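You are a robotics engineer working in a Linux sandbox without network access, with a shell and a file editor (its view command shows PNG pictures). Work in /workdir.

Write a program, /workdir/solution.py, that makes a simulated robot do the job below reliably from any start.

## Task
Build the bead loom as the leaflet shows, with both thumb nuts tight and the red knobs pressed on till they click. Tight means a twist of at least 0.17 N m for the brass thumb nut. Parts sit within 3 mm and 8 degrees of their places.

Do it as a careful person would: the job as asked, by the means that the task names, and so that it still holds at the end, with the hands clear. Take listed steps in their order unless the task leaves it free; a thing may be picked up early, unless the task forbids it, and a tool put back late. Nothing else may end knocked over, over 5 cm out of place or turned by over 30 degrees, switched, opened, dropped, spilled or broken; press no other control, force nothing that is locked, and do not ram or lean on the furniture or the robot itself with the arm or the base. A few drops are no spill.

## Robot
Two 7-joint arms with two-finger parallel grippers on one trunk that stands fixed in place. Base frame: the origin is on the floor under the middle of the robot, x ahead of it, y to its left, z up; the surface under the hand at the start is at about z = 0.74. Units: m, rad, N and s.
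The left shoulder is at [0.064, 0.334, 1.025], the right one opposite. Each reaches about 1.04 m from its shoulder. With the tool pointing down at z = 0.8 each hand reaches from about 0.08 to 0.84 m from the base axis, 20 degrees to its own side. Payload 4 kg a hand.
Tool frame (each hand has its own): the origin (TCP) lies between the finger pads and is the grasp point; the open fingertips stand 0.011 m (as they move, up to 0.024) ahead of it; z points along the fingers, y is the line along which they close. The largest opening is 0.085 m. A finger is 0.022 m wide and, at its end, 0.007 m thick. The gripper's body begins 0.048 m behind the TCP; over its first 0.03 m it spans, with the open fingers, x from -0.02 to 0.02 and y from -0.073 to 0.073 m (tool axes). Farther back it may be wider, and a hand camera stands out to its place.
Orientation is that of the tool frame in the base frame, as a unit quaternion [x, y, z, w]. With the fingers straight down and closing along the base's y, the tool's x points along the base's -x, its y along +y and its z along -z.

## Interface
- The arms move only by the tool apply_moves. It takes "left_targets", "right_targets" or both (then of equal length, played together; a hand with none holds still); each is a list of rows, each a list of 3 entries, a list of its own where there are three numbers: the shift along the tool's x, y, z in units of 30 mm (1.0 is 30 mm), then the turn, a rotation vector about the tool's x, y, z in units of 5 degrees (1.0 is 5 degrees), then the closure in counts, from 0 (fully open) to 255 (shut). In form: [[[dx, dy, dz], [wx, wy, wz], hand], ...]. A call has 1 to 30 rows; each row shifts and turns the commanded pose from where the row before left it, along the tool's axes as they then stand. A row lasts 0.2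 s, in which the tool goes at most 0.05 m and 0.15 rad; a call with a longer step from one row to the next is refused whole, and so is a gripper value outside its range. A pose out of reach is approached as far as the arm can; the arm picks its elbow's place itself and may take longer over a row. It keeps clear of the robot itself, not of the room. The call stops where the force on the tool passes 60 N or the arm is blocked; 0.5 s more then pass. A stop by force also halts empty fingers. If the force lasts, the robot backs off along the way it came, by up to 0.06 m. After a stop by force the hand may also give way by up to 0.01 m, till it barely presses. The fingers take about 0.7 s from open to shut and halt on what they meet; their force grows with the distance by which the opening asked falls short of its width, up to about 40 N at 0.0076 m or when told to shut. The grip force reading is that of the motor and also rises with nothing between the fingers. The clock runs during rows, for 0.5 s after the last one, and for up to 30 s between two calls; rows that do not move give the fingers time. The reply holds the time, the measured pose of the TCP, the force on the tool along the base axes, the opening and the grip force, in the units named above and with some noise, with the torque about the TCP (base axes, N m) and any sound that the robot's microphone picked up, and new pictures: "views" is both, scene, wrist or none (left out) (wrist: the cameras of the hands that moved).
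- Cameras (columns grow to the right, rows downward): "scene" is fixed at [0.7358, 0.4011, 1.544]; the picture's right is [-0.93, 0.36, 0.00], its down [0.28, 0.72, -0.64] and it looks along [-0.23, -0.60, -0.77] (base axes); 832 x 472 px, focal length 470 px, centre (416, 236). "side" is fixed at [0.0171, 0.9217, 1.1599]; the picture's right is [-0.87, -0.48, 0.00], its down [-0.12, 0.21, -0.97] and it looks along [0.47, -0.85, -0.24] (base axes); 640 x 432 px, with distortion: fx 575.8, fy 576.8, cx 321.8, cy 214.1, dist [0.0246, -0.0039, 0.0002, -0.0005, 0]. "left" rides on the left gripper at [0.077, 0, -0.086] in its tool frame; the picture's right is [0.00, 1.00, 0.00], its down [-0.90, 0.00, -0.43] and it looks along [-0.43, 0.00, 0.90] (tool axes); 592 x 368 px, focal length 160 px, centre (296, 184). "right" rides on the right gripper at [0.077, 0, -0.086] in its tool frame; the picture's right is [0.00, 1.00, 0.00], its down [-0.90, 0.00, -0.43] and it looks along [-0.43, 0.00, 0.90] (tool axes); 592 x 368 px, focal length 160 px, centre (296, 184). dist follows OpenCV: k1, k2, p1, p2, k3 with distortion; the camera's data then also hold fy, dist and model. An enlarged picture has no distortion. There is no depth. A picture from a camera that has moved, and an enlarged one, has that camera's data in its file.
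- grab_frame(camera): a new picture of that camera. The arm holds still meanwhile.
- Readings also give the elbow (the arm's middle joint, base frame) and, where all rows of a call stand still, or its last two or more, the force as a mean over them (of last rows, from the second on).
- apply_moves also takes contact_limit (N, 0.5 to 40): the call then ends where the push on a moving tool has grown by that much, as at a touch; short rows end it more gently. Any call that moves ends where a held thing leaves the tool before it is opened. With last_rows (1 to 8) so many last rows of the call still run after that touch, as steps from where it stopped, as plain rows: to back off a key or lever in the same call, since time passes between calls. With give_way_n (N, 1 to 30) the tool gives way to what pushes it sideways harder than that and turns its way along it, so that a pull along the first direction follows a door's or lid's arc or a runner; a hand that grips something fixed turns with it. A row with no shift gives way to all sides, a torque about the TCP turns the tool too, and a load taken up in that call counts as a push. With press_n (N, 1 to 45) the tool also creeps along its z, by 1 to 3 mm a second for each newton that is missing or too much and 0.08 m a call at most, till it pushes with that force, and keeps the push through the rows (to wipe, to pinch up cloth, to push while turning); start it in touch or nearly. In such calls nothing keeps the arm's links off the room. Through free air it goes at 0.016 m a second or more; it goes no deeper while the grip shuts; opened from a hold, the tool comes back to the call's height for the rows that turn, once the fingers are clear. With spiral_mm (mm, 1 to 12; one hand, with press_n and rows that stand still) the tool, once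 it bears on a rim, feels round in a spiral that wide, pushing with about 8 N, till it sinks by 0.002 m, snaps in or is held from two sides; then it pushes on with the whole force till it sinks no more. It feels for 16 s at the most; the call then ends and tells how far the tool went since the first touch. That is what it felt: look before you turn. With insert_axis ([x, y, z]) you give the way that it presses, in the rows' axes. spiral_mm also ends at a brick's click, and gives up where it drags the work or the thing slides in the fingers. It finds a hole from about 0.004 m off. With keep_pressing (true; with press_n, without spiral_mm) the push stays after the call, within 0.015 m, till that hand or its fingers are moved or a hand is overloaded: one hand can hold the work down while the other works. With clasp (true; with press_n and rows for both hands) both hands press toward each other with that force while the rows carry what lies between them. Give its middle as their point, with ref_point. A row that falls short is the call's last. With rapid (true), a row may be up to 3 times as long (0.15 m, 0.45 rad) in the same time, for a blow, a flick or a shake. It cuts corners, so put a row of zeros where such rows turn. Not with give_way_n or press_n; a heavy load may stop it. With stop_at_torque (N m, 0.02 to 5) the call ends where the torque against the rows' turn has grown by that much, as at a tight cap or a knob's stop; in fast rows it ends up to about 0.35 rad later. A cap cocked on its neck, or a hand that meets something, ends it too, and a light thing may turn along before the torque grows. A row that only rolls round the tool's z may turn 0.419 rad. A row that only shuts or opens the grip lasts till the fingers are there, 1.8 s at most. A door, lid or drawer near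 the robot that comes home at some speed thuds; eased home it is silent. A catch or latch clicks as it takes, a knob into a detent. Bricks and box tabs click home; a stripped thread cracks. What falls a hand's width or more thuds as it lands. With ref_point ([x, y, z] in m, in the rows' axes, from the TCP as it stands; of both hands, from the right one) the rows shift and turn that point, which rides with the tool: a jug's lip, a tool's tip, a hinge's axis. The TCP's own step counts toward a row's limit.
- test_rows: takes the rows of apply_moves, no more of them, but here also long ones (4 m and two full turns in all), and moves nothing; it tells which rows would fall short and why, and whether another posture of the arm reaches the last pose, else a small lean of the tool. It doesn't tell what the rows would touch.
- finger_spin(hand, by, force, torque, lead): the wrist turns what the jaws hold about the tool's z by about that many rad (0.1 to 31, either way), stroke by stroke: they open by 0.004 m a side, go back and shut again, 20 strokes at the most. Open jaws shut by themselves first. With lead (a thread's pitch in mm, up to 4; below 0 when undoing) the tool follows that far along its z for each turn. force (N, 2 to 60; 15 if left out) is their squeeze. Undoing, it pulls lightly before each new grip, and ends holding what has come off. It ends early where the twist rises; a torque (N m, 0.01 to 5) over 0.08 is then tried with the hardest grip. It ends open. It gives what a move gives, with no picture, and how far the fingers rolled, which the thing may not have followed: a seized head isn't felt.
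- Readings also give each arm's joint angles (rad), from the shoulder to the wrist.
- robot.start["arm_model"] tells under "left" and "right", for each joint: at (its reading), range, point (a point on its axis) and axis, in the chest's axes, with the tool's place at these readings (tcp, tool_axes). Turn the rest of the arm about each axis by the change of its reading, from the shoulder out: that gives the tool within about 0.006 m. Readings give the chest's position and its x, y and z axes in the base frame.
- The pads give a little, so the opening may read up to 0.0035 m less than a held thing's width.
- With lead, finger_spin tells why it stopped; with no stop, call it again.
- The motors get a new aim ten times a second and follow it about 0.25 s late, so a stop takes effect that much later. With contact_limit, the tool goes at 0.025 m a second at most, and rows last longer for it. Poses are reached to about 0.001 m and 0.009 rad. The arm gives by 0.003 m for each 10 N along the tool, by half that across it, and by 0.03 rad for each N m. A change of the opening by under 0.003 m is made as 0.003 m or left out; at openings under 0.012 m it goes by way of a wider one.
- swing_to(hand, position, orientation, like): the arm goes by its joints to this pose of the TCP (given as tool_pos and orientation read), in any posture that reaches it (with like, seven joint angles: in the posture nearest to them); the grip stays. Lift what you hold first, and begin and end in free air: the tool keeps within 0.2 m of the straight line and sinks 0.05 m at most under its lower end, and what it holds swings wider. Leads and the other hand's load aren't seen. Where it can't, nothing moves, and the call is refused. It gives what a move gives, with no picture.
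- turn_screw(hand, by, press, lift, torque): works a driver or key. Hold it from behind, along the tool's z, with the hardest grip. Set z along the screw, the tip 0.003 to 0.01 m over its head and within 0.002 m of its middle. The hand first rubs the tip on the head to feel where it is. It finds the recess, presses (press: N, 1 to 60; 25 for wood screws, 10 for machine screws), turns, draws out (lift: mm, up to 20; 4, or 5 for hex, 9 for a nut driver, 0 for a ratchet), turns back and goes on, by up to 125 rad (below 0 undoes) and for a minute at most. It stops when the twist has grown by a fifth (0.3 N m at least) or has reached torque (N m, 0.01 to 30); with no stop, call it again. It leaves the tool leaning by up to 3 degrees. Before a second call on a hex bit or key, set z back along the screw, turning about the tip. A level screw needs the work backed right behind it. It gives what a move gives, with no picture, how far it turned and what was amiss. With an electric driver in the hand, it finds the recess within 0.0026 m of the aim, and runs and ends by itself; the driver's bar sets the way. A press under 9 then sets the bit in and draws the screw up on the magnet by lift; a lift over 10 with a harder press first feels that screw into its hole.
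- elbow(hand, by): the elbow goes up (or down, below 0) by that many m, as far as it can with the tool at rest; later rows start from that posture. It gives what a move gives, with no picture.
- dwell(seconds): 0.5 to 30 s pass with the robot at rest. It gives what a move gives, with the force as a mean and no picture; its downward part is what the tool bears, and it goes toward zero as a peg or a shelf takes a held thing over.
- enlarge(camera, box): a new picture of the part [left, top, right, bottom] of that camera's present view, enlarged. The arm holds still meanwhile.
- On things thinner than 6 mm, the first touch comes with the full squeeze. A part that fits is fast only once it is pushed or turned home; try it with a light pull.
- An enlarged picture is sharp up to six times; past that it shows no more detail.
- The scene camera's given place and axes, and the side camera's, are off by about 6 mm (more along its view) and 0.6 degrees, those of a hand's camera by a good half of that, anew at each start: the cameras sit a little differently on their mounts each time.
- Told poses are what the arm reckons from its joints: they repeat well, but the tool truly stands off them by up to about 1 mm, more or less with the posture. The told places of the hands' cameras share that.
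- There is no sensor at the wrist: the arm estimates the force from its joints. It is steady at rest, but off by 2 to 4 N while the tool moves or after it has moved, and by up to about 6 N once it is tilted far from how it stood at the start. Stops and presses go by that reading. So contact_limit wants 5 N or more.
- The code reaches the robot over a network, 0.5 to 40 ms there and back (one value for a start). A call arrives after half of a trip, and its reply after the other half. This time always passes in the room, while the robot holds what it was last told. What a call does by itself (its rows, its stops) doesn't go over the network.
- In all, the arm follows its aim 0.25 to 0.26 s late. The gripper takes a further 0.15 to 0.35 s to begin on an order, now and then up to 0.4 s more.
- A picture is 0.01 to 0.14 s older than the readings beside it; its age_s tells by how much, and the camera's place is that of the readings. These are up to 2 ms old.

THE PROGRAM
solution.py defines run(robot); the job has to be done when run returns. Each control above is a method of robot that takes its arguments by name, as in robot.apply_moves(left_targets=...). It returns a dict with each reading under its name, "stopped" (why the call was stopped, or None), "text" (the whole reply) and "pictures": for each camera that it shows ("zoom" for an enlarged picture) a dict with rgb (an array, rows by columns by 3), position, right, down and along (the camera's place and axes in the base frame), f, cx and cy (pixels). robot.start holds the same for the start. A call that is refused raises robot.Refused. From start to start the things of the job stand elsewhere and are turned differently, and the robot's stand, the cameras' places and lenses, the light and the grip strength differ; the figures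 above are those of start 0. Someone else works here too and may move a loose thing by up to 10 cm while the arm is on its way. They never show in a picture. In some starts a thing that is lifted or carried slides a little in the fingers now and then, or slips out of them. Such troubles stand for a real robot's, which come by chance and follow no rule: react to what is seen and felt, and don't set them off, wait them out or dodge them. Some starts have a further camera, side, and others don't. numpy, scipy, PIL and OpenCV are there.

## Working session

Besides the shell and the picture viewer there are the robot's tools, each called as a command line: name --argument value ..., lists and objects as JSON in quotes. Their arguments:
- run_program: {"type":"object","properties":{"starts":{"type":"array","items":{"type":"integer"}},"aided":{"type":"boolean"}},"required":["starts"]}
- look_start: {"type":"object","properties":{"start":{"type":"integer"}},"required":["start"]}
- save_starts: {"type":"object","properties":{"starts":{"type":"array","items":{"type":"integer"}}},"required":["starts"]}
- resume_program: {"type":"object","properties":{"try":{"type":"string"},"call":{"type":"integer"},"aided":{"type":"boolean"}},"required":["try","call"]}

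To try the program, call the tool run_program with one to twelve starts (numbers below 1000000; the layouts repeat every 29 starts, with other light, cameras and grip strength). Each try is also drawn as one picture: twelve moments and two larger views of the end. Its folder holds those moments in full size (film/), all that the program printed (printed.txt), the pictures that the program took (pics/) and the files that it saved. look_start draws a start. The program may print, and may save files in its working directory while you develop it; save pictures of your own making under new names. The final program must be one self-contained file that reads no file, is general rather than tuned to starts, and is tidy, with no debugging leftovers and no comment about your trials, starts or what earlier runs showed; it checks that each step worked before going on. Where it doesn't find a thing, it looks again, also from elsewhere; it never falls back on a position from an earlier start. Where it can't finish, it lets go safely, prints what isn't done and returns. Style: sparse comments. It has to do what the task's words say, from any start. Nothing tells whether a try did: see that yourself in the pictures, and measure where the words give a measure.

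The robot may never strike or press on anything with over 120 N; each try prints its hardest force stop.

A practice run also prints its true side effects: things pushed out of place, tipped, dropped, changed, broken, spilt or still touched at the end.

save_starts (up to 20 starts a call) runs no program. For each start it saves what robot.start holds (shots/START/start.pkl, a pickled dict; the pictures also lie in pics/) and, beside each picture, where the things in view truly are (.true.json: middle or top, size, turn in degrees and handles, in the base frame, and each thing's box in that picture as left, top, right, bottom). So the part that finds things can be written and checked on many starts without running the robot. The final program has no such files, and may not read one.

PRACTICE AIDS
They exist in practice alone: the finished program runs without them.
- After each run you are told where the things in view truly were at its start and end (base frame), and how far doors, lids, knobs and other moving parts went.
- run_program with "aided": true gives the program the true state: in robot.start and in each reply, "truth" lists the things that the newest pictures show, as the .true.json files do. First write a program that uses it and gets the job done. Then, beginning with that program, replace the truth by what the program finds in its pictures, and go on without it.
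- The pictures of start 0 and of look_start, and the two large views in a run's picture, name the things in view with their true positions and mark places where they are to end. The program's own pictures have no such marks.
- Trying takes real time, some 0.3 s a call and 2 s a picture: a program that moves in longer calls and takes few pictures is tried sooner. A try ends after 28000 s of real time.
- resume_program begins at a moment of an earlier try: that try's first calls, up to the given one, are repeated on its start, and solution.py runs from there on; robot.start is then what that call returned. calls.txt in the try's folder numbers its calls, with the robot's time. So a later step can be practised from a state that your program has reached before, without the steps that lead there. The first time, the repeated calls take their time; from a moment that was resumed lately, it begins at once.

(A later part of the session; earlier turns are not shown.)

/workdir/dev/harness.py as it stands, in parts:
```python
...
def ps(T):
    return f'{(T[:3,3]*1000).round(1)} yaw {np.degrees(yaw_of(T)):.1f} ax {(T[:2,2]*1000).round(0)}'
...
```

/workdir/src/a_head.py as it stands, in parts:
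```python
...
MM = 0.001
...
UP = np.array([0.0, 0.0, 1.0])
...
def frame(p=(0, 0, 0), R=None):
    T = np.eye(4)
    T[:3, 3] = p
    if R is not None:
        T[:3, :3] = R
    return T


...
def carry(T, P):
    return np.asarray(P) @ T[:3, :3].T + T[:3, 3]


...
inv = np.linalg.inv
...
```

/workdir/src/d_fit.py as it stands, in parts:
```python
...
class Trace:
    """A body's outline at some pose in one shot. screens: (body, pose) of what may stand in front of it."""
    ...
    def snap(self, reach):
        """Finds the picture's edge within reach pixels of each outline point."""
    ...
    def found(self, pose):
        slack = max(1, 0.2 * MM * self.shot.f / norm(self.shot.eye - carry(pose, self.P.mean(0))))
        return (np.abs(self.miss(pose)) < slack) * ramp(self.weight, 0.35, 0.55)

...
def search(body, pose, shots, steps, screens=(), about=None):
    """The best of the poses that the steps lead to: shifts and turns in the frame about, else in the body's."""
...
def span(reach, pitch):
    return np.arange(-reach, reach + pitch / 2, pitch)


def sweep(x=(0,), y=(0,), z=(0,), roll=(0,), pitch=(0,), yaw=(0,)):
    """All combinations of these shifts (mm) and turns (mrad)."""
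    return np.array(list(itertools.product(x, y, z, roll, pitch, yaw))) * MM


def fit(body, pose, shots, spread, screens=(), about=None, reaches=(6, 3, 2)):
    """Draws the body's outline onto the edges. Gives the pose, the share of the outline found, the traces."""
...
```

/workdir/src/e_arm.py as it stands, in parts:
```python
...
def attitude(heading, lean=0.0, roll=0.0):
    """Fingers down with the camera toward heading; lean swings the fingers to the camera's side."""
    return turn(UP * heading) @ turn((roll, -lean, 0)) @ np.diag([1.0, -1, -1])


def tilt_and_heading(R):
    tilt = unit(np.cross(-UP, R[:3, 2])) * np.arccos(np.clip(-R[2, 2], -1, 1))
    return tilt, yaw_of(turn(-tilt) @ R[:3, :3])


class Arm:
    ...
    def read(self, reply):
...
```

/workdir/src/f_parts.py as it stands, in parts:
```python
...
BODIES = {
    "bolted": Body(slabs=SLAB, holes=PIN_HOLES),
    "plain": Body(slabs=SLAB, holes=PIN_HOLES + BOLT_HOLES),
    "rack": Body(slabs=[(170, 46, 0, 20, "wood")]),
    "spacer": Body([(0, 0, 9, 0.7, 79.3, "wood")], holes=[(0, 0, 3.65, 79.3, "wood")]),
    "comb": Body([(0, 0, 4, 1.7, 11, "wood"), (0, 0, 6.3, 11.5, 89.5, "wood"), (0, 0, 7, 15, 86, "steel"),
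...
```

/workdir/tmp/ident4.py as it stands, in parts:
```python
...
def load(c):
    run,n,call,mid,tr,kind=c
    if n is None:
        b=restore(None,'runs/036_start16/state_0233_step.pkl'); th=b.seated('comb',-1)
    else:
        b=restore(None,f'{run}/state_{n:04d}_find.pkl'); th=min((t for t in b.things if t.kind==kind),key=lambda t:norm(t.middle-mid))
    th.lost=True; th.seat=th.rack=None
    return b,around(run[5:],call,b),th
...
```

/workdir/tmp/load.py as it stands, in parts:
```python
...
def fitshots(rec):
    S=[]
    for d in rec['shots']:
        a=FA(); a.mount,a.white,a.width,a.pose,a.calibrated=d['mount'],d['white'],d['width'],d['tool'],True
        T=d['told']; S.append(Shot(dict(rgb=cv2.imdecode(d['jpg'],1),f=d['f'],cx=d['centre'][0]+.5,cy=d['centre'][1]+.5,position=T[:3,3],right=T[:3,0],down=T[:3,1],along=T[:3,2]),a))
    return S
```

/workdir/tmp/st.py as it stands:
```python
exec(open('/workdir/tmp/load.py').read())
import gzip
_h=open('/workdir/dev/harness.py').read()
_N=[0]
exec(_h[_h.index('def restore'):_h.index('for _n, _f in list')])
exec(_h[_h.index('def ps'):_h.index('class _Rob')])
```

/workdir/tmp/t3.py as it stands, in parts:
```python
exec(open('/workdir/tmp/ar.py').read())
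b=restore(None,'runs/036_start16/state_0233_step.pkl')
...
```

```bash
cd /workdir && awk -F'[][]' '$2>=120 && $2<=330' runs/054_start143/log.txt | cut -c1-200 | head -130
```

```text
[122]    -> True
[122]   let_go right
[125]   -> spacer[ 466. -126.  792.]
[125] step comb -1
[125]  put_on comb -1
[125]   fetch comb
[125]    pick right comb[ 643. -393.  799.] (2.229,6.196,0,0,0.014,0.025)
[127]     inspect rack[ 643. -393.  750.] 10
[128]      fit rack #74 share 0.99 n 140 [ 643.7 -393.4  739.8] yaw -13.1 ax [-0.  0.] d [-0.28  0.11 -0.04] [-0. -0. -0.]
[130]     inspect comb[ 644. -393.  799.] 3
[131]      fit comb #75 share 0.87 n 206 [ 643.2 -393.2  748.8] yaw -12.7 ax [-0.  0.] d [ 0.39  0.21 -0.03] [-0. -0.  7.]
[132]     settle [ 643.2 -393.2  837.8] yaw -5.0 ax [0. 0.] .. 0.0006
[133]      miss [[0.27, -0.03, -0.09]] rot [-2.  4.  1.] F [0.6 0.4 0.5]
[135]     in_hand [-0.1  0.  89.1] yaw 7.6 ax [ 4. -0.] w 0.0137
[135]   placing [-74.  14.   1.] yaw 0.0 ax [0. 0.]
[135]    -> [-74.  14.   1.] yaw -15.0 ax [0. 0.]
[135]   line_up [-74.  14.   1.] yaw -15.0 ax [0. 0.]
[136]    measure_held
[137]     fit comb #76 share 0.83 n 173 [313.6 -62.5 895.1] yaw -26.3 ax [ 2. -3.] d [ 0.06 -0.33 -0.05] [-2. -0. -1.]
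[137]     fit comb #77 share 0.87 n 174 [313.8 -62.6 895.2] yaw -26.3 ax [ 0. -2.] d [ 0.06 -0.04  0.33] [-2. -2. -0.]
[137]     in_hand [ 0.2  0.3 88.7] yaw 7.6 ax [ 2. -2.] w 0.0137
[137]    measure_loom -0.074
[138]     fit bolted #78 share 0.99 n 182 [ 430.3 -107.4  739.9] yaw -11.2 ax [-0. -0.] d [0.2  0.13 0.  ] [ 0. -0.  0.]
[140]    sight comb [-74.  14.   1.] yaw -15.0 ax [0. 0.]
[141]     fit x #79 share 1.00 n 41 [360.8 -78.7 739.9] yaw -11.2 ax [-0. -0.] d [ 0.02  0.11 -0.  ] [ 0. -0. -0.]
[141]     -> [360.8 -78.7 740.9] yaw -26.2 ax [-0. -0.]
[142]    measure_held
[143]     fit comb #80 share 0.79 n 172 [360.7 -77.9 776.9] yaw -26.3 ax [ 0. -3.] d [ 0.02 -0.07  0.32] [ 1.  0. -1.]
[143]     fit comb #81 share 0.88 n 171 [361.3 -78.1 777.5] yaw -26.3 ax [-0. -3.] d [-0.17  0.17  0.06] [ 1. -0. -0.]
[143]     in_hand [ 0.8 -0.1 88.7] yaw 7.7 ax [ 2. -2.] w 0.0137
[143]    settle [359.8 -78.7 844.6] yaw -18.6 ax [2. 1.] ..
[145]     miss [[0.14, 0.28, -0.69]] rot [-3.  0.  1.] F [-0.1  0.1  0.9]
[145]    -> [360.8 -78.7 740.9] yaw -26.2 ax [-0. -0.]
[145]   slide_home [360.8 -78.7 740.9] yaw -26.2 ax [-0. -0.]
[149]    -> True
[149]   let_go right
[152]   -> comb[360. -79. 791.]
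[152] step comb 1
[152]  put_on comb 1
[152]   fetch comb
[152]    pick right comb[677.  13. 799.] (2.863,0.2618,0.125,0,0.014,0.025)
[154]     inspect rack[677.  13. 750.] 10
[155]      fit rack #82 share 1.00 n 139 [677.7  13.2 739.9] yaw 1.2 ax [-0.  0.] d [-0.18  0.29  0.03] [-0. -0.  3.]
[157]     inspect comb[678.  13. 799.] 3
[158]      fit comb #83 share 0.89 n 188 [677.6  13.2 748.9] yaw 1.3 ax [-0. -0.] d [ 0.08  0.17 -0.03] [ 0. -0.  2.]
[159]     settle [676.1  12.8 837.8] yaw 15.0 ax [120.  32.] .. 0.0006
[160]      miss [[-0.5, 0.08, -0.1]] rot [ 1. -2. -2.] F [-0.8 -1.2 -0.1]
[162]     in_hand [-9.9 -0.  88.5] yaw 13.9 ax [123.   0.] w 0.0132
[162]   placing [74. 14.  1.] yaw 0.0 ax [0. 0.]
[162]    -> [74. 14.  1.] yaw 15.0 ax [0. 0.]
[162]   line_up [74. 14.  1.] yaw 15.0 ax [0. 0.]
[163]    measure_held
[164]     fit comb #84 share 0.89 n 151 [ 458.9 -122.5  891.8] yaw 3.3 ax [-2. -1.] d [-0.01  0.04  0.26] [1. 0. 0.]
[164]     fit comb #85 share 0.62 n 147 [ 460.2 -121.9  894.4] yaw 3.4 ax [ 2. -2.] d [-0.08  0.44 -0.97] [3. 4. 0.]
[164]     in_hand [-10.4  -0.   92.2] yaw 13.9 ax [123.   1.] w 0.0132
[164]    measure_loom 0.074
[165]     fit bolted #86 share 0.99 n 188 [ 431.3 -106.9  739.9] yaw -11.3 ax [-0. -0.] d [ 0.09 -0.03 -0.01] [ 0. -0. -2.]
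[167]    sight comb [74. 14.  1.] yaw 15.0 ax [0. 0.]
[168]     fit x #87 share 1.00 n 41 [ 506.4 -107.7  739.9] yaw -11.3 ax [-0. -0.] d [ 0.06 -0.09 -0.  ] [ 0.  0. -0.]
[168]     -> [ 506.4 -107.7  740.9] yaw 3.7 ax [-0. -0.]
[169]    measure_held
[170]     fit comb #88 share 0.88 n 145 [ 506.3 -107.5  777.4] yaw 3.3 ax [-2. -1.] d [ 0.01 -0.07  0.55] [-0.  0.  0.]
[170]     fit comb #89 share 0.87 n 145 [ 506.2 -107.6  777.3] yaw 3.3 ax [-2. -1.] d [-0.29 -0.14  0.08] [-0.  0.  0.]
[170]     in_hand [-10.3  -0.3  91.9] yaw 13.9 ax [123.   1.] w 0.0132
[170]    settle [ 505.4 -108.2  848.4] yaw 17.5 ax [118.  36.] ..
[172]     miss [[0.13, -0.16, -0.41]] rot [-1.  0.  6.] F [-0.7  1.2 -0.5]
[172]    -> [ 506.4 -107.7  740.9] yaw 3.7 ax [-0. -0.]
[172]   slide_home [ 506.4 -107.7  740.9] yaw 3.7 ax [-0. -0.]
[174]    peck 
[177]    peck 
[180]    peck 
[183]    peck 
[186]    peck 
[189]    peck 
[192]    peck 
[195]    peck 
[198]    peck 
[201]    peck 
[204]    peck 
[207]    peck 
[210]    measure_held
[211]     fit comb #90 share 0.41 n 151 [ 507.  -108.6  755.2] yaw 3.4 ax [-3.  1.] d [-0.08  0.35 -0.15] [-2. -1.  1.]
[211]     fit comb #91 share 0.50 n 151 [ 504.3 -109.   754.2] yaw 3.3 ax [-3.  5.] d [-0.39 -0.2  -0.18] [-6. -1. -0.]
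[211]     fit comb #92 share 0.77 n 98 [ 491.  -111.5  749.8] yaw 2.3 ax [188.  47.] d [-0.38  0.72 -1.35] [ 10.  -1. -14.]
[211]     in_hand [-26.9  -1.1  94.5] yaw 15.4 ax [315.  11.] w 0.0132
[211]    -> False
[212]   !!! Trouble the comb does not go home
[212] take_in the comb does not go home
[212] get_clear comb
[213] step comb 1
[213]  put_on comb 1
[213]   placing [74. 14.  1.] yaw 0.0 ax [0. 0.]
[213]    -> [74. 14.  1.] yaw 20.0 ax [0. 0.]
[213]   line_up [74. 14.  1.] yaw 20.0 ax [0. 0.]
[214]    measure_held
[215]     fit comb #93 share 0.69 n 99 [ 462.7 -125.9  895.3] yaw 8.5 ax [ 3. -2.] d [ 0.01 -0.08  0.46] [1. 0. 0.]
[215]     fit comb #94 share 0.69 n 97 [ 462.8 -125.8  895.5] yaw 8.4 ax [ 3. -2.] d [-0.03 -0.08  0.05] [ 2. -0. -0.]
[215]     in_hand [-26.7  -1.3  94.5] yaw 15.4 ax [314.  13.] w 0.0132
[215]    measure_loom 0.074
[216]     fit bolted #95 share 0.98 n 191 [ 425.2 -108.2  739.9] yaw -11.8 ax [ 0. -0.] d [ 0.31 -0.25 -0.03] [0. 0. 1.]
[218]    sight comb [74. 14.  1.] yaw 20.0 ax [0. 0.]
[219]     fit x #96 share 1.00 n 41 [ 500.4 -109.9  739.9] yaw -11.8 ax [-0.  0.] d [-0.02  0.05 -0.  ] [-0. -0. -0.]
[219]     -> [ 500.4 -109.9  740.9] yaw 8.2 ax [-0.  0.]
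[220]    measure_held
[221]     fit comb #97 share 0.58 n 101 [ 500.5 -110.3  778.4] yaw 7.8 ax [2. 1.] d [ 0.    0.01 -0.08] [-1. -0.  0.]
[221]     fit comb #98 share 0.66 n 94 [ 504.6 -109.4  777.4] yaw 7.8 ax [ 3. -3.] d [ 0.09 -0.13  0.05] [ 3.  0. -0.]
[221]     in_hand [-26.3  -1.   93.4] yaw 15.4 ax [314.  12.] w 0.0132
[221]    settle [ 496.4 -111.4  852.9] yaw 23.0 ax [294. 111.] ..
[227]     miss [[0.15, 0.36, -3.25]] rot [-8.  2.  3.] F [-1.6  2.1  5.2]
[227]    -> [ 500.4 -109.9  740.9] yaw 8.2 ax [-0.  0.]
[227]   slide_home [ 500.4 -109.9  740.9] yaw 8.2 ax [-0.  0.]
[229]    peck 
[232]    peck 
[235]    peck 
[238]    peck 
[241]    peck 
[244]    peck 
[247]    peck 
[250]    peck 
[253]    peck 
[256]    peck 
[259]    peck 
[262]    peck 
[265]    measure_held
[266]     fit comb #99 share 0.28 n 105 [ 498.6 -110.9  752.6] yaw 7.8 ax [ 1. -2.] d [-0.12  0.43 -0.07] [3. 1. 0.]
[266]     fit comb #100 share 0.31 n 99 [ 500.8 -109.4  756.3] yaw 7.8 ax [-1. -0.] d [ 0.42 -0.13  0.09] [ 0. -1. -0.]
[266]     fit comb #101 share 0.69 n 91 [ 489.  -115.4  756.3] yaw 7.8 ax [112.  49.] d [ 0.09 -0.    1.5 ] [-2.  2.  2.]
[266]     in_hand [-36.3  -0.9  90. ] yaw 15.9 ax [428.  10.] w 0.0132
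[266]    -> False
[267]   !!! Trouble the comb does not go home
```

```bash
cd /workdir && cat tmp/tile.py; cd runs/054_start143; ls dbg_08[3-9]* dbg_09[0-2]*; python3 ../../tmp/tile.py /workdir/tmp/o.jpg 2 800 dbg_080* dbg_084* dbg_085* dbg_088* dbg_090* dbg_092*; sed -n 170,212p calls.txt | cut -c1-220
```

```text
import sys, numpy as np, cv2
from PIL import Image
def tile(files,out,cols=2,w=800):
    ims=[]
    for f in files:
        im=np.array(Image.open(f).convert('RGB')) if isinstance(f,str) else f
        h=int(im.shape[0]*w/im.shape[1]); im=cv2.resize(im,(w,h),interpolation=cv2.INTER_AREA if w<im.shape[1] else cv2.INTER_CUBIC)
        if isinstance(f,str): cv2.putText(im,f.split('/')[-1][:-4],(5,18),0,0.55,(255,0,255),2)
        ims.append(im)
    H=max(i.shape[0] for i in ims)
    ims=[np.pad(i,((0,H-i.shape[0]),(0,0),(0,0))) for i in ims]
    while len(ims)%cols: ims.append(ims[0]*0)
    Image.fromarray(np.vstack([np.hstack(ims[j:j+cols]) for j in range(0,len(ims),cols)])).save(out)
if __name__=='__main__':
    tile(sys.argv[4:],sys.argv[1],int(sys.argv[2]),int(sys.argv[3]))
dbg_083_comb_c158.jpg
dbg_084_comb_c164.jpg
dbg_085_comb_c164.jpg
dbg_086_bolted_c165.jpg
dbg_087_x_c168.jpg
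dbg_088_comb_c170.jpg
dbg_089_comb_c170.jpg
dbg_090_comb_c211.jpg
dbg_091_comb_c211.jpg
dbg_092_comb_c211.jpg
170 273.2 s enlarge
171 274.4 s apply_moves
172 275.4 s apply_moves
173 277.5 s apply_moves
174 278.4 s apply_moves
175 279.5 s apply_moves
176 281.6 s apply_moves
177 282.6 s apply_moves
178 283.7 s apply_moves
179 285.8 s apply_moves
180 286.7 s apply_moves
181 287.8 s apply_moves
182 289.9 s apply_moves
183 290.9 s apply_moves
184 292.0 s apply_moves
185 294.1 s apply_moves
186 295.0 s apply_moves
187 296.1 s apply_moves
188 298.3 s apply_moves
189 299.2 s apply_moves
190 300.3 s apply_moves
191 302.4 s apply_moves
192 303.3 s apply_moves
193 304.4 s apply_moves
194 306.6 s apply_moves
195 307.5 s apply_moves
196 308.6 s apply_moves
197 310.7 s apply_moves
198 311.6 s apply_moves
199 312.8 s apply_moves
200 314.9 s apply_moves
201 315.8 s apply_moves
202 316.9 s apply_moves
203 319.0 s apply_moves
204 319.9 s apply_moves
205 321.1 s apply_moves
206 323.2 s apply_moves
207 324.1 s apply_moves
208 325.2 s apply_moves
209 327.3 s apply_moves
210 328.2 s apply_moves
211 328.3 s enlarge
212 330.0 s apply_moves
```

View /workdir/tmp/o.jpg

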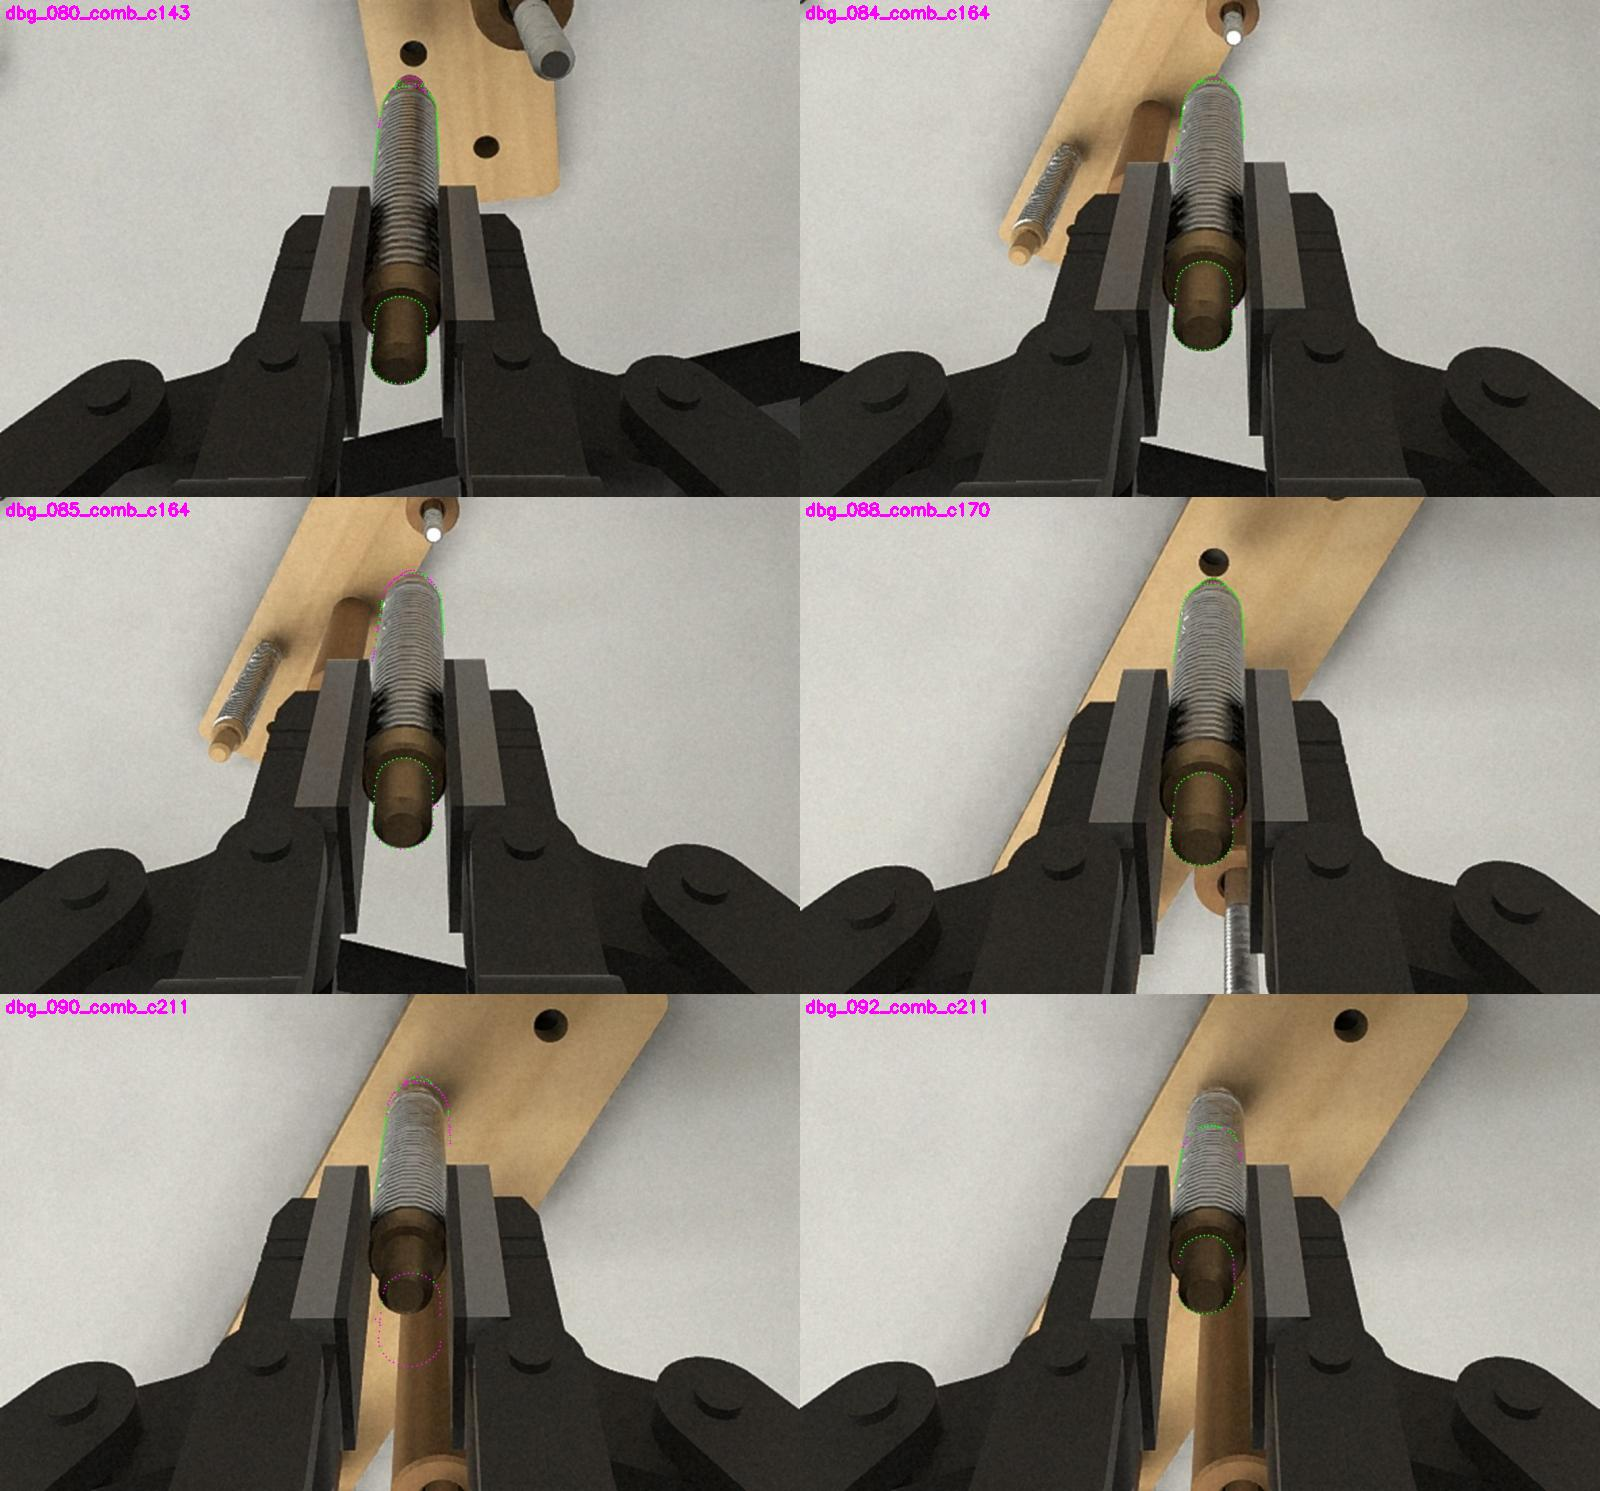

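```bash
cd /workdir && cat src/b_shot* src/d_fit*; cat tmp/load.py tmp/ar.py
```

```text
# ---------------------------------------------------------------- pictures

class Shot:
    """A hand camera's picture. The arm's mount correction applies to it at all times."""

    def __init__(self, picture, arm):
        self.rgb = np.asarray(picture["rgb"], np.uint8)
        self.f = picture["f"]
        self.centre = np.array([picture["cx"], picture["cy"]]) - 0.5
        axes = np.array([picture[k] for k in ("right", "down", "along")]).T
        self.told = frame(picture["position"], Rotation.from_matrix(axes).as_matrix())
        self.arm, self.tool = arm, arm.pose
        self.size = np.array(self.rgb.shape[1::-1])
        self.smooth = cv2.GaussianBlur(self.rgb.astype(np.float32), (0, 0), 0.8)
        self.clear = self.past_fingers(arm, MM if arm.calibrated else 6 * MM)

    @property
    def pose(self):
        return self.told @ self.arm.mount

    @property
    def eye(self):
        return self.pose[:3, 3]

    def pixels(self, P):
        return P[..., :2] / np.maximum(P[..., 2:], 0.01) * self.f + self.centre

    def project(self, P):
        return self.pixels(carry(inv(self.pose), P))

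    def on_level(self, uv, z):
        uv = (np.asarray(uv, float) - self.centre) / self.f
        ray = np.concatenate([uv, np.ones_like(uv[..., :1])], -1) @ self.pose[:3, :3].T
        return self.eye + ray * ((z - self.eye[2]) / ray[..., 2])[..., None]

    def level_map(self, z):
        """Homography from (x, y) on the level z to pixels."""
        K = np.array([[self.f, 0, self.centre[0]], [0, self.f, self.centre[1]], [0, 0, 1]])
        return K @ inv(self.pose)[:3] @ np.array([[1, 0, 0], [0, 1, 0], [0, 0, z], [0, 0, 1]])

    def cover(self, corners):
        """1 where the picture shows the block with these corners, else 0."""
        hull = cv2.convexHull(self.project(corners).astype(np.int32))
        return cv2.fillConvexPoly(np.zeros(self.rgb.shape[:2], np.uint8), hull, 1)

    def past_fingers(self, arm, margin):
        blocks = [block + margin * np.sign(block - block.mean(0)) for block in hand_blocks(arm.width)[:9]]
        return 1 - np.max([self.cover(carry(arm.pose, block)) for block in blocks], 0)

    def past_load(self):
        load = self.arm.load
        if load:
            self.clear &= 1 - self.cover(load.corners(self.tool @ load.in_hand))
        return self

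    def shows(self, uv, border=3):
        inside = ((uv > border) & (uv < self.size - 1 - border)).all(-1)
        at = np.clip(np.rint(uv), 0, self.size - 1).astype(int)
        return inside & (self.clear[at[..., 1], at[..., 0]] > 0)

    def colours(self, uv):
        at = [uv[..., 1], uv[..., 0]]
        return np.stack([ndimage.map_coordinates(self.smooth[..., k], at, order=1, mode="nearest")
                         for k in range(3)], -1)


# ---------------------------------------------------------------- shapes and edge fitting

ON_TABLE = (5, 5, 0.15, 0.3, 0.3, 30)
ASKEW = (5, 5, 5, 100, 100, 100)


class Body:
    """A part made of upright cylinders (x, y, r, z0, z1, material), slabs (length, width, z0, z1, material)
    and holes (x, y, r, z, material). Given in mm, with the origin under its middle."""

    def __init__(self, cylinders=(), slabs=(), holes=()):
        self.cylinders, self.slabs, self.holes = (
            [tuple(v * MM for v in item[:-1]) + item[-1:] for item in items] for items in (cylinders, slabs, holes))

    def hides(self, eye, P):
        """Which points lie behind the body, seen from the eye."""
        ray = P - eye
        ray[np.abs(ray) < 1e-9] = 1e-9
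        hidden = np.zeros(len(P), bool)
        slack = 0.15 * MM

        def between(axis, low, high):
            return np.sort([(low + slack - eye[axis]) / ray[:, axis], (high - slack - eye[axis]) / ray[:, axis]], 0)

        for x, y, r, z0, z1, _ in self.cylinders:
            start = eye[:2] - (x, y)
            a, b = (ray[:, :2] ** 2).sum(1), ray[:, :2] @ start
            root = np.sqrt(np.maximum(b * b - a * (start @ start - (r - slack) ** 2), 0))
            enter, leave = between(2, z0, z1)
            hidden |= np.maximum(enter, (-b - root) / a).clip(0) < np.minimum(leave, (root - b) / a).clip(None, 1)
        for length, width, z0, z1, _ in self.slabs:
            spans = np.array([between(0, -length / 2, length / 2), between(1, -width / 2, width / 2),
                              between(2, z0, z1)])
            hidden |= spans[:, 0].max(0).clip(0) < spans[:, 1].min(0).clip(None, 1)
        return hidden

    def outline(self, eye):
        """Visible edge points with their tangents, the way out of the material, and the material."""
        edges = []

        def add(P, along, out, material):
            edges.append((P, np.broadcast_to(along, P.shape), np.broadcast_to(out, P.shape),
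                          np.full(len(P), material)))

        def spokes(r):
            angle = np.linspace(0, 2 * np.pi, int(24 + r / (0.25 * MM)), endpoint=False)
            return np.stack([np.cos(angle), np.sin(angle), 0 * angle], 1)

        for x, y, r, z0, z1, material in self.cylinders:
            out = spokes(r)
            P = out * r + (x, y, 0)
            facing = ((eye - P) * out).sum(1) > 0
            for z, keep in ((z1, facing != (eye[2] > z1)), (z0, facing != (eye[2] < z0))):
                add(P[keep] + UP * z, np.cross(UP, out[keep]), out[keep] + UP * np.sign(2 * z - z0 - z1), material)
            away = np.array([eye[0] - x, eye[1] - y, 0])
            if norm(away) > r:
                steep = norm(away) / norm(eye - (x, y, z1))
                heights = np.linspace(z0, z1, int((z1 - z0) * steep / (0.8 * MM)) + 2)[1:-1]
                for side in (-1, 1):
                    out = turn(UP * side * np.arccos(r / norm(away))) @ unit(away)
                    add(out * r + (x, y, 0) + heights[:, None] * UP, UP, out, material)
        for length, width, z0, z1, material in self.slabs:
            for out in np.array([(1.0, 0, 0), (-1, 0, 0), (0, 1, 0), (0, -1, 0)]):
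                reach, span = (length / 2, width / 2) if out[0] else (width / 2, length / 2)
                along = np.cross(UP, out)
                steps = np.linspace(7 * MM - span, span - 7 * MM, 24 if out[0] else int(span / (1.5 * MM)))
                P = out * reach + steps[:, None] * along
                add(P + UP * z1, along, out, material)
                if eye @ out - reach > 0.25 * (eye[2] - z1):
                    add(P[::3] + UP * z0, along, out, material)
        for x, y, r, z, material in self.holes:
            out = spokes(r)
            add(out * r + (x, y, z), np.cross(UP, out), -out, material)
        P, along, out, material = (np.concatenate(column) for column in zip(*edges))
        seen = ~self.hides(eye, P)
        return P[seen], along[seen], out[seen], material[seen]


class Pads:
    """The grey front faces of the open fingers' pads, in the tool frame."""
    FACES = [np.array([(11, 49.15, -26), (11, 49.15, 7.4), (11, 44.05, 7.4), (11, 44.05, -26)]) * (MM, side * MM, MM)
             for side in (-1, 1)]

    def outline(self, eye):
        edges = [(p + t * (q - p), unit(q - p), p + q - 2 * face.mean(0))
                 for face in self.FACES for p, q in zip(face, face[1:]) for t in np.linspace(0.15, 0.85, 20)]
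        return *np.array(edges).transpose(1, 0, 2), np.full(len(edges), "steel")


class Trace:
    """A body's outline at some pose in one shot. screens: (body, pose) of what may stand in front of it."""

    def __init__(self, shot, body, pose, screens=()):
        P, along, out, material = body.outline(carry(inv(pose), shot.eye))
        uv = shot.project(carry(pose, P))
        tangent = unit(shot.project(carry(pose, P + 1e-5 * along)) - uv)
        normal = tangent[:, ::-1] * (1, -1)
        normal *= np.sign(((shot.project(carry(pose, P + 1e-5 * out)) - uv) * normal).sum(1))[:, None]
        seen = shot.shows(uv, 6)
        for screen, at in screens:
            seen &= ~screen.hides(carry(inv(at), shot.eye), carry(inv(at) @ pose, P))
        self.shot, self.P, self.uv = shot, P[seen], uv[seen]
        self.normal, self.material, self.in_view = normal[seen], material[seen], seen.mean()

    def fitting(self, colours):
        match = np.zeros(colours.shape[:-1])
        for material in set(self.material):
            own = self.material == material
            match[own] = likeness(colours[own], self.shot.arm.white, material)
        return match

    def rate(self, poses):
        """Summed edge evidence for each of the poses."""
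        view = inv(self.shot.pose) @ poses
        uv = self.shot.pixels(np.einsum("kij,nj->nki", view[:, :3, :3], self.P) + view[:, :3, 3])
        inner, outer = (self.shot.smooth[at[..., 1], at[..., 0]] for at in (
            np.clip(np.rint(uv + side * 2.2 * self.normal[:, None]), 0, self.shot.size - 1).astype(int)
            for side in (-1, 1)))
        contrast = norm(inner - outer, axis=-1)
        return (contrast / (contrast + 20) * (0.3 + 0.7 * self.fitting(inner))).sum(0)

    def snap(self, reach):
        """Finds the picture's edge within reach pixels of each outline point."""
        steps = np.arange(-reach - 2.5, reach + 2.51, 0.5)
        profile = self.shot.colours(self.uv[:, None] + steps[:, None] * self.normal[:, None])
        slope = norm(profile[:, 6:-2] - profile[:, 2:-6], axis=-1)
        left, mid, right = slope[:, :-2], slope[:, 1:-1], slope[:, 2:]
        steps = steps[5:-5]
        merit = (mid / (mid + 15) * (0.4 + 0.6 * self.fitting(profile[:, :-10]))
                 * (1 - 0.4 * (steps / reach) ** 2) * ((mid >= left) & (mid > right) & (mid > 4)))
        at = np.arange(len(merit)), merit.argmax(1)
        fine = 0.25 * (right[at] - left[at]) / np.maximum(2 * mid[at] - left[at] - right[at], 1e-3)
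        self.edge = self.uv + (steps[at[1]] + fine.clip(-0.25, 0.25))[:, None] * self.normal
        self.weight = (merit[at] > 0) * mid[at] / (mid[at] + 8)
        return self

    def miss(self, pose):
        return ((self.shot.project(carry(pose, self.P)) - self.edge) * self.normal).sum(1)

    def found(self, pose):
        slack = max(1, 0.2 * MM * self.shot.f / norm(self.shot.eye - carry(pose, self.P.mean(0))))
        return (np.abs(self.miss(pose)) < slack) * ramp(self.weight, 0.35, 0.55)

    def weeded(self, pose):
        self.weight = self.weight * (np.abs(self.miss(pose)) < 1)
        return self


def solve(miss, weight, x, spread, width):
    """Robust least squares; x is held to zero by the given spreads."""
    for _ in range(5):
        r = miss(x)
        J = np.stack([(miss(x + d) - r) / 1e-6 for d in 1e-6 * np.eye(len(x))], 1) * spread
        w = weight * np.maximum(1 - (r / width) ** 2, 0) ** 2
        x = x - spread * np.linalg.solve(J.T @ (J * w[:, None]) + np.eye(len(x)), J.T @ (w * r) + x / spread)
    return x


def search(body, pose, shots, steps, screens=(), about=None):
    """The best of the poses that the steps lead to: shifts and turns in the frame about, else in the body's."""
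    about = pose if about is None else about
    poses = np.tile(np.eye(4), (len(steps), 1, 1))
    poses[:, :3, 3], poses[:, :3, :3] = steps[:, :3], turn(steps[:, 3:])
    poses = about @ poses @ inv(about) @ pose
    traces = [Trace(shot, body, pose, screens) for shot in shots]
    score = np.concatenate([sum(t.rate(poses[i:i + 500]) for t in traces) for i in range(0, len(poses), 500)])
    return poses[score.argmax()] if score.any() else pose


def span(reach, pitch):
    return np.arange(-reach, reach + pitch / 2, pitch)


def sweep(x=(0,), y=(0,), z=(0,), roll=(0,), pitch=(0,), yaw=(0,)):
    """All combinations of these shifts (mm) and turns (mrad)."""
    return np.array(list(itertools.product(x, y, z, roll, pitch, yaw))) * MM


def fit(body, pose, shots, spread, screens=(), about=None, reaches=(6, 3, 2)):
    """Draws the body's outline onto the edges. Gives the pose, the share of the outline found, the traces."""
    about = pose if about is None else about
    x, spread, rest = np.zeros(6), np.asarray(spread) * MM, inv(about) @ pose
    for reach in reaches:
        traces = [Trace(shot, body, nudged(about, x) @ rest, screens) for shot in shots]
        traces = [t.snap(reach) for t in traces if len(t.P) > 8]
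        if not traces:
            return pose, 0.0, []

        def miss(step):
            at = nudged(about, step) @ rest
            return np.concatenate([t.miss(at) for t in traces])

        weight = np.concatenate([t.weight for t in traces])
        x = solve(miss, weight, x, spread, 1.2 * reach)
    pose = nudged(about, x) @ rest
    return pose, float(np.concatenate([t.found(pose) for t in traces]).mean()), traces


def firmness(pose, traces):
    """The share of the outline found, counting the edges that run in the direction where it is least."""
    if not traces:
        return 0.0
    normal, found = np.concatenate([t.normal for t in traces]), np.concatenate([t.found(pose) for t in traces])
    return np.linalg.eigvals(np.linalg.solve(normal.T @ normal + 5 * np.eye(2), (normal.T * found) @ normal)).real.min()


def fit_mount(arm, pose, traces, pads=()):
    """Finds where the camera truly sits on the hand, from one board seen from many sides and from the pads."""
    def miss(x):
        arm.mount = nudged(np.eye(4), x[:6])
        at = nudged(pose, x[6:])
        return np.concatenate([t.miss(at) for t in traces] + [t.miss(t.shot.tool) for t in pads])

    weight = np.concatenate([0.02 * t.weight for t in traces] + [0.2 * t.weight for t in pads])
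    x = np.zeros(12)
    for width in (200, 30, 8):
        x = solve(miss, weight, x, np.array([3, 3, 5, 6, 6, 6, 20, 20, 1, 0.3, 0.3, 50]) * MM, width)
    return nudged(pose, x[6:]), float(np.percentile(np.abs(miss(x))[weight > 0], 90))


import glob,pickle,sys,time
sys.path.append('/workdir/tmp')
from tile import tile
for f in sorted(glob.glob('/workdir/src/[a-y]_*.py')): exec(compile(open(f).read(),f,'exec'))
np.set_printoptions(suppress=True,linewidth=200,precision=3)
class FA:
    def __init__(s): s.mount=np.eye(4);s.calibrated=False;s.width=0.0852;s.white=np.ones(3)
def loadsv(f):
    V,T,C=pickle.load(open(f,'rb'));a=FA();S=[];Z=[]
    for p,R,q,c in V: a.pose=frame(p,R);S.append(Shot(c,a))
    for p,R,q,c,zs in C: a.pose=frame(p,R);Z.append([Shot(z,a) for z in zs])
    return a,S,T,Z
import json
def runshots(run, kind='right', first=1, count=14):
    st=pickle.load(open('/workdir/shots/0/start.pkl','rb')); p=st['pictures']['right']
    a=FA(); a.pose=frame(st['right_tool_pos'],Rotation.from_quat(st['right_orientation']).as_matrix()); a.white=np.full(3,190.)
    cam=inv(a.pose)@Shot(p,a).told; S=[]
    for f in sorted(glob.glob(f'/workdir/runs/{run}/pics/*_{kind}.json'),key=lambda f:int(f.split('/')[-1].split('_')[0]))[first:first+count]:
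        c=json.load(open(f)); c['rgb']=cv2.imread(f[:-4]+'png')[...,::-1]
        a.pose=Shot(c,a).told@inv(cam); S.append(Shot(c,a))
    return a,S
def fitshots(rec):
    S=[]
    for d in rec['shots']:
        a=FA(); a.mount,a.white,a.width,a.pose,a.calibrated=d['mount'],d['white'],d['width'],d['tool'],True
        T=d['told']; S.append(Shot(dict(rgb=cv2.imdecode(d['jpg'],1),f=d['f'],cx=d['centre'][0]+.5,cy=d['centre'][1]+.5,position=T[:3,3],right=T[:3,0],down=T[:3,1],along=T[:3,2]),a))
    return S
exec(open('/workdir/tmp/st.py').read())
def draw(shots, items, out='tmp/o.jpg', z=1.5):
    ims=[]
    for s in shots:
        im=cv2.resize(s.rgb,None,fx=z,fy=z,interpolation=cv2.INTER_CUBIC)
        for body,pose,screens in items:
            t=Trace(s,body,pose,screens)
            if len(t.P)>8:
                t.snap(2)
                for u,f in zip(t.uv,t.found(pose)): cv2.circle(im,tuple(int(v) for v in (u+.5)*z),1,(0,255,0) if f>.5 else (255,0,255),-1)
        ims.append(im)
    cv2.imwrite(out,np.vstack([np.hstack(ims[:2]),np.hstack(ims[2:4])])[...,::-1])
def around(run,call,b):
    rec=next(f for f in pickle.load(open(f'/workdir/runs/{run}/fits.pkl','rb')) if f['by']=='around' and f['call']==call)
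    S=fitshots(rec); return Survey(S,b.clutter,S[0].arm.white)
```

```bash
cd /workdir && cat > tmp/c143.py <<'E'
exec(open('/workdir/tmp/ar.py').read())
F=pickle.load(open('runs/054_start143/fits.pkl','rb'))
by={f['n']:f for f in F if f['by']=='trial'}
ih=inv(by[89]['shots'][0]['tool'])@by[89]['pose']
ims=[]
for n in (90,93,97,99):
    S=fitshots(by[n]); tool=S[0].tool; pose=tool@ih; body=BODIES['comb']
    pads=frame(carry(tool,UP*.014),attitude(tilt_and_heading(tool)[1]))
    res=[]
    for z in range(-6,26,2):
      for x in range(-8,9,4):
        st=pads@frame(np.array([x,0,z])*MM)@inv(pads)@pose
        st=search(body,st,S,sweep(span(2,.5),span(1,.5),span(1,.5),pitch=span(100,20)),about=pads)
        p,sh,tr=fit(body,st,S,(3,1,3,3,30,10),about=pads)
        res.append((sh,p))
    res.sort(key=lambda r:-r[0]); print(n,ps(pose))
    for sh,p in res[:6]: print('  %.2f'%sh,ps(p),(inv(pads)@p@inv(pose)@pads)[:3,3]*1000)
    s=S[0]; im=cv2.resize(s.rgb,None,fx=3,fy=3,interpolation=cv2.INTER_CUBIC); t=Trace(s,body,res[0][1]).snap(2)
    for u,f in zip(t.uv,t.found(res[0][1])): cv2.circle(im,tuple(int(v) for v in (u+.5)*3),1,(0,255,0) if f>.5 else (255,0,255),-1)
    ims.append(im[:,680:1110])
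cv2.imwrite('tmp/o.jpg',np.hstack(ims)[...,::-1])
E
python3 tmp/c143.py
```

```text
90 [ 506.5 -107.6  754.3] yaw 3.3 ax [-2. -1.]
  0.90 [ 499.6 -110.   740.5] yaw 3.4 ax [48. 18.] [-3.148  0.063 13.912]
  0.90 [ 499.7 -110.   740.7] yaw 3.4 ax [49. 18.] [-3.     0.073 13.664]
  0.89 [ 499.7 -110.   740.7] yaw 3.4 ax [49. 18.] [-3.021  0.072 13.696]
  0.89 [ 499.7 -110.   740.8] yaw 3.4 ax [49. 18.] [-2.939  0.078 13.56 ]
  0.89 [ 499.7 -110.   740.8] yaw 3.4 ax [49. 18.] [-2.977  0.076 13.62 ]
  0.88 [ 499.7 -110.   741.1] yaw 3.4 ax [50. 18.] [-2.826  0.085 13.361]
93 [ 476.7 -121.   902.9] yaw 9.1 ax [-181.  -68.]
  0.89 [ 473.  -123.1  888.5] yaw 8.8 ax [-137.  -43.] [-0.175  0.093 13.797]
  0.89 [ 473.  -123.1  888.4] yaw 8.8 ax [-137.  -43.] [-0.19   0.092 13.836]
  0.89 [ 473.  -123.1  888.3] yaw 8.8 ax [-137.  -44.] [-0.217  0.09  13.914]
  0.89 [ 473.  -123.1  888.4] yaw 8.8 ax [-137.  -44.] [-0.208  0.091 13.89 ]
  0.89 [ 473.  -123.1  888.4] yaw 8.8 ax [-137.  -43.] [-0.205  0.091 13.879]
  0.89 [ 473.  -123.1  888.3] yaw 8.8 ax [-138.  -44.] [-0.238  0.089 13.971]
97 [ 514.2 -105.3  784.7] yaw 8.5 ax [-182.  -64.]
  0.89 [ 510.7 -107.5  770.5] yaw 8.4 ax [-140.  -43.] [-0.488  0.377 13.557]
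  0.89 [ 510.7 -107.5  770.8] yaw 8.4 ax [-140.  -43.] [-0.402  0.38  13.321]
  0.89 [ 510.7 -107.5  770.7] yaw 8.4 ax [-140.  -43.] [-0.418  0.379 13.365]
  0.88 [ 510.6 -107.5  770.4] yaw 8.4 ax [-141.  -43.] [-0.531  0.375 13.678]
  0.88 [ 510.6 -107.5  770.4] yaw 8.4 ax [-141.  -43.] [-0.524  0.376 13.658]
  0.88 [ 510.7 -107.5  771.1] yaw 8.4 ax [-138.  -42.] [-0.265  0.39  12.93 ]
99 [ 512.5 -106.3  762.5] yaw 8.5 ax [-184.  -64.]
  0.53 [ 496.9 -113.2  765.7] yaw 8.5 ax [-79. -16.] [-7.944  0.001 -4.355]
  0.52 [ 496.9 -113.2  765.6] yaw 8.5 ax [-79. -16.] [-7.971 -0.003 -4.29 ]
  0.52 [ 496.9 -113.2  765.8] yaw 8.5 ax [-79. -16.] [-7.929  0.004 -4.438]
  0.51 [ 494.5 -114.1  754.6] yaw 8.6 ax [-55.  -7.] [-8.5   -0.006  6.649]
  0.50 [ 494.6 -114.1  754.2] yaw 8.5 ax [-69. -11.] [-9.535 -0.15   7.121]
  0.49 [ 494.6 -114.1  754.1] yaw 8.5 ax [-70. -11.] [-9.574 -0.154  7.201]
```

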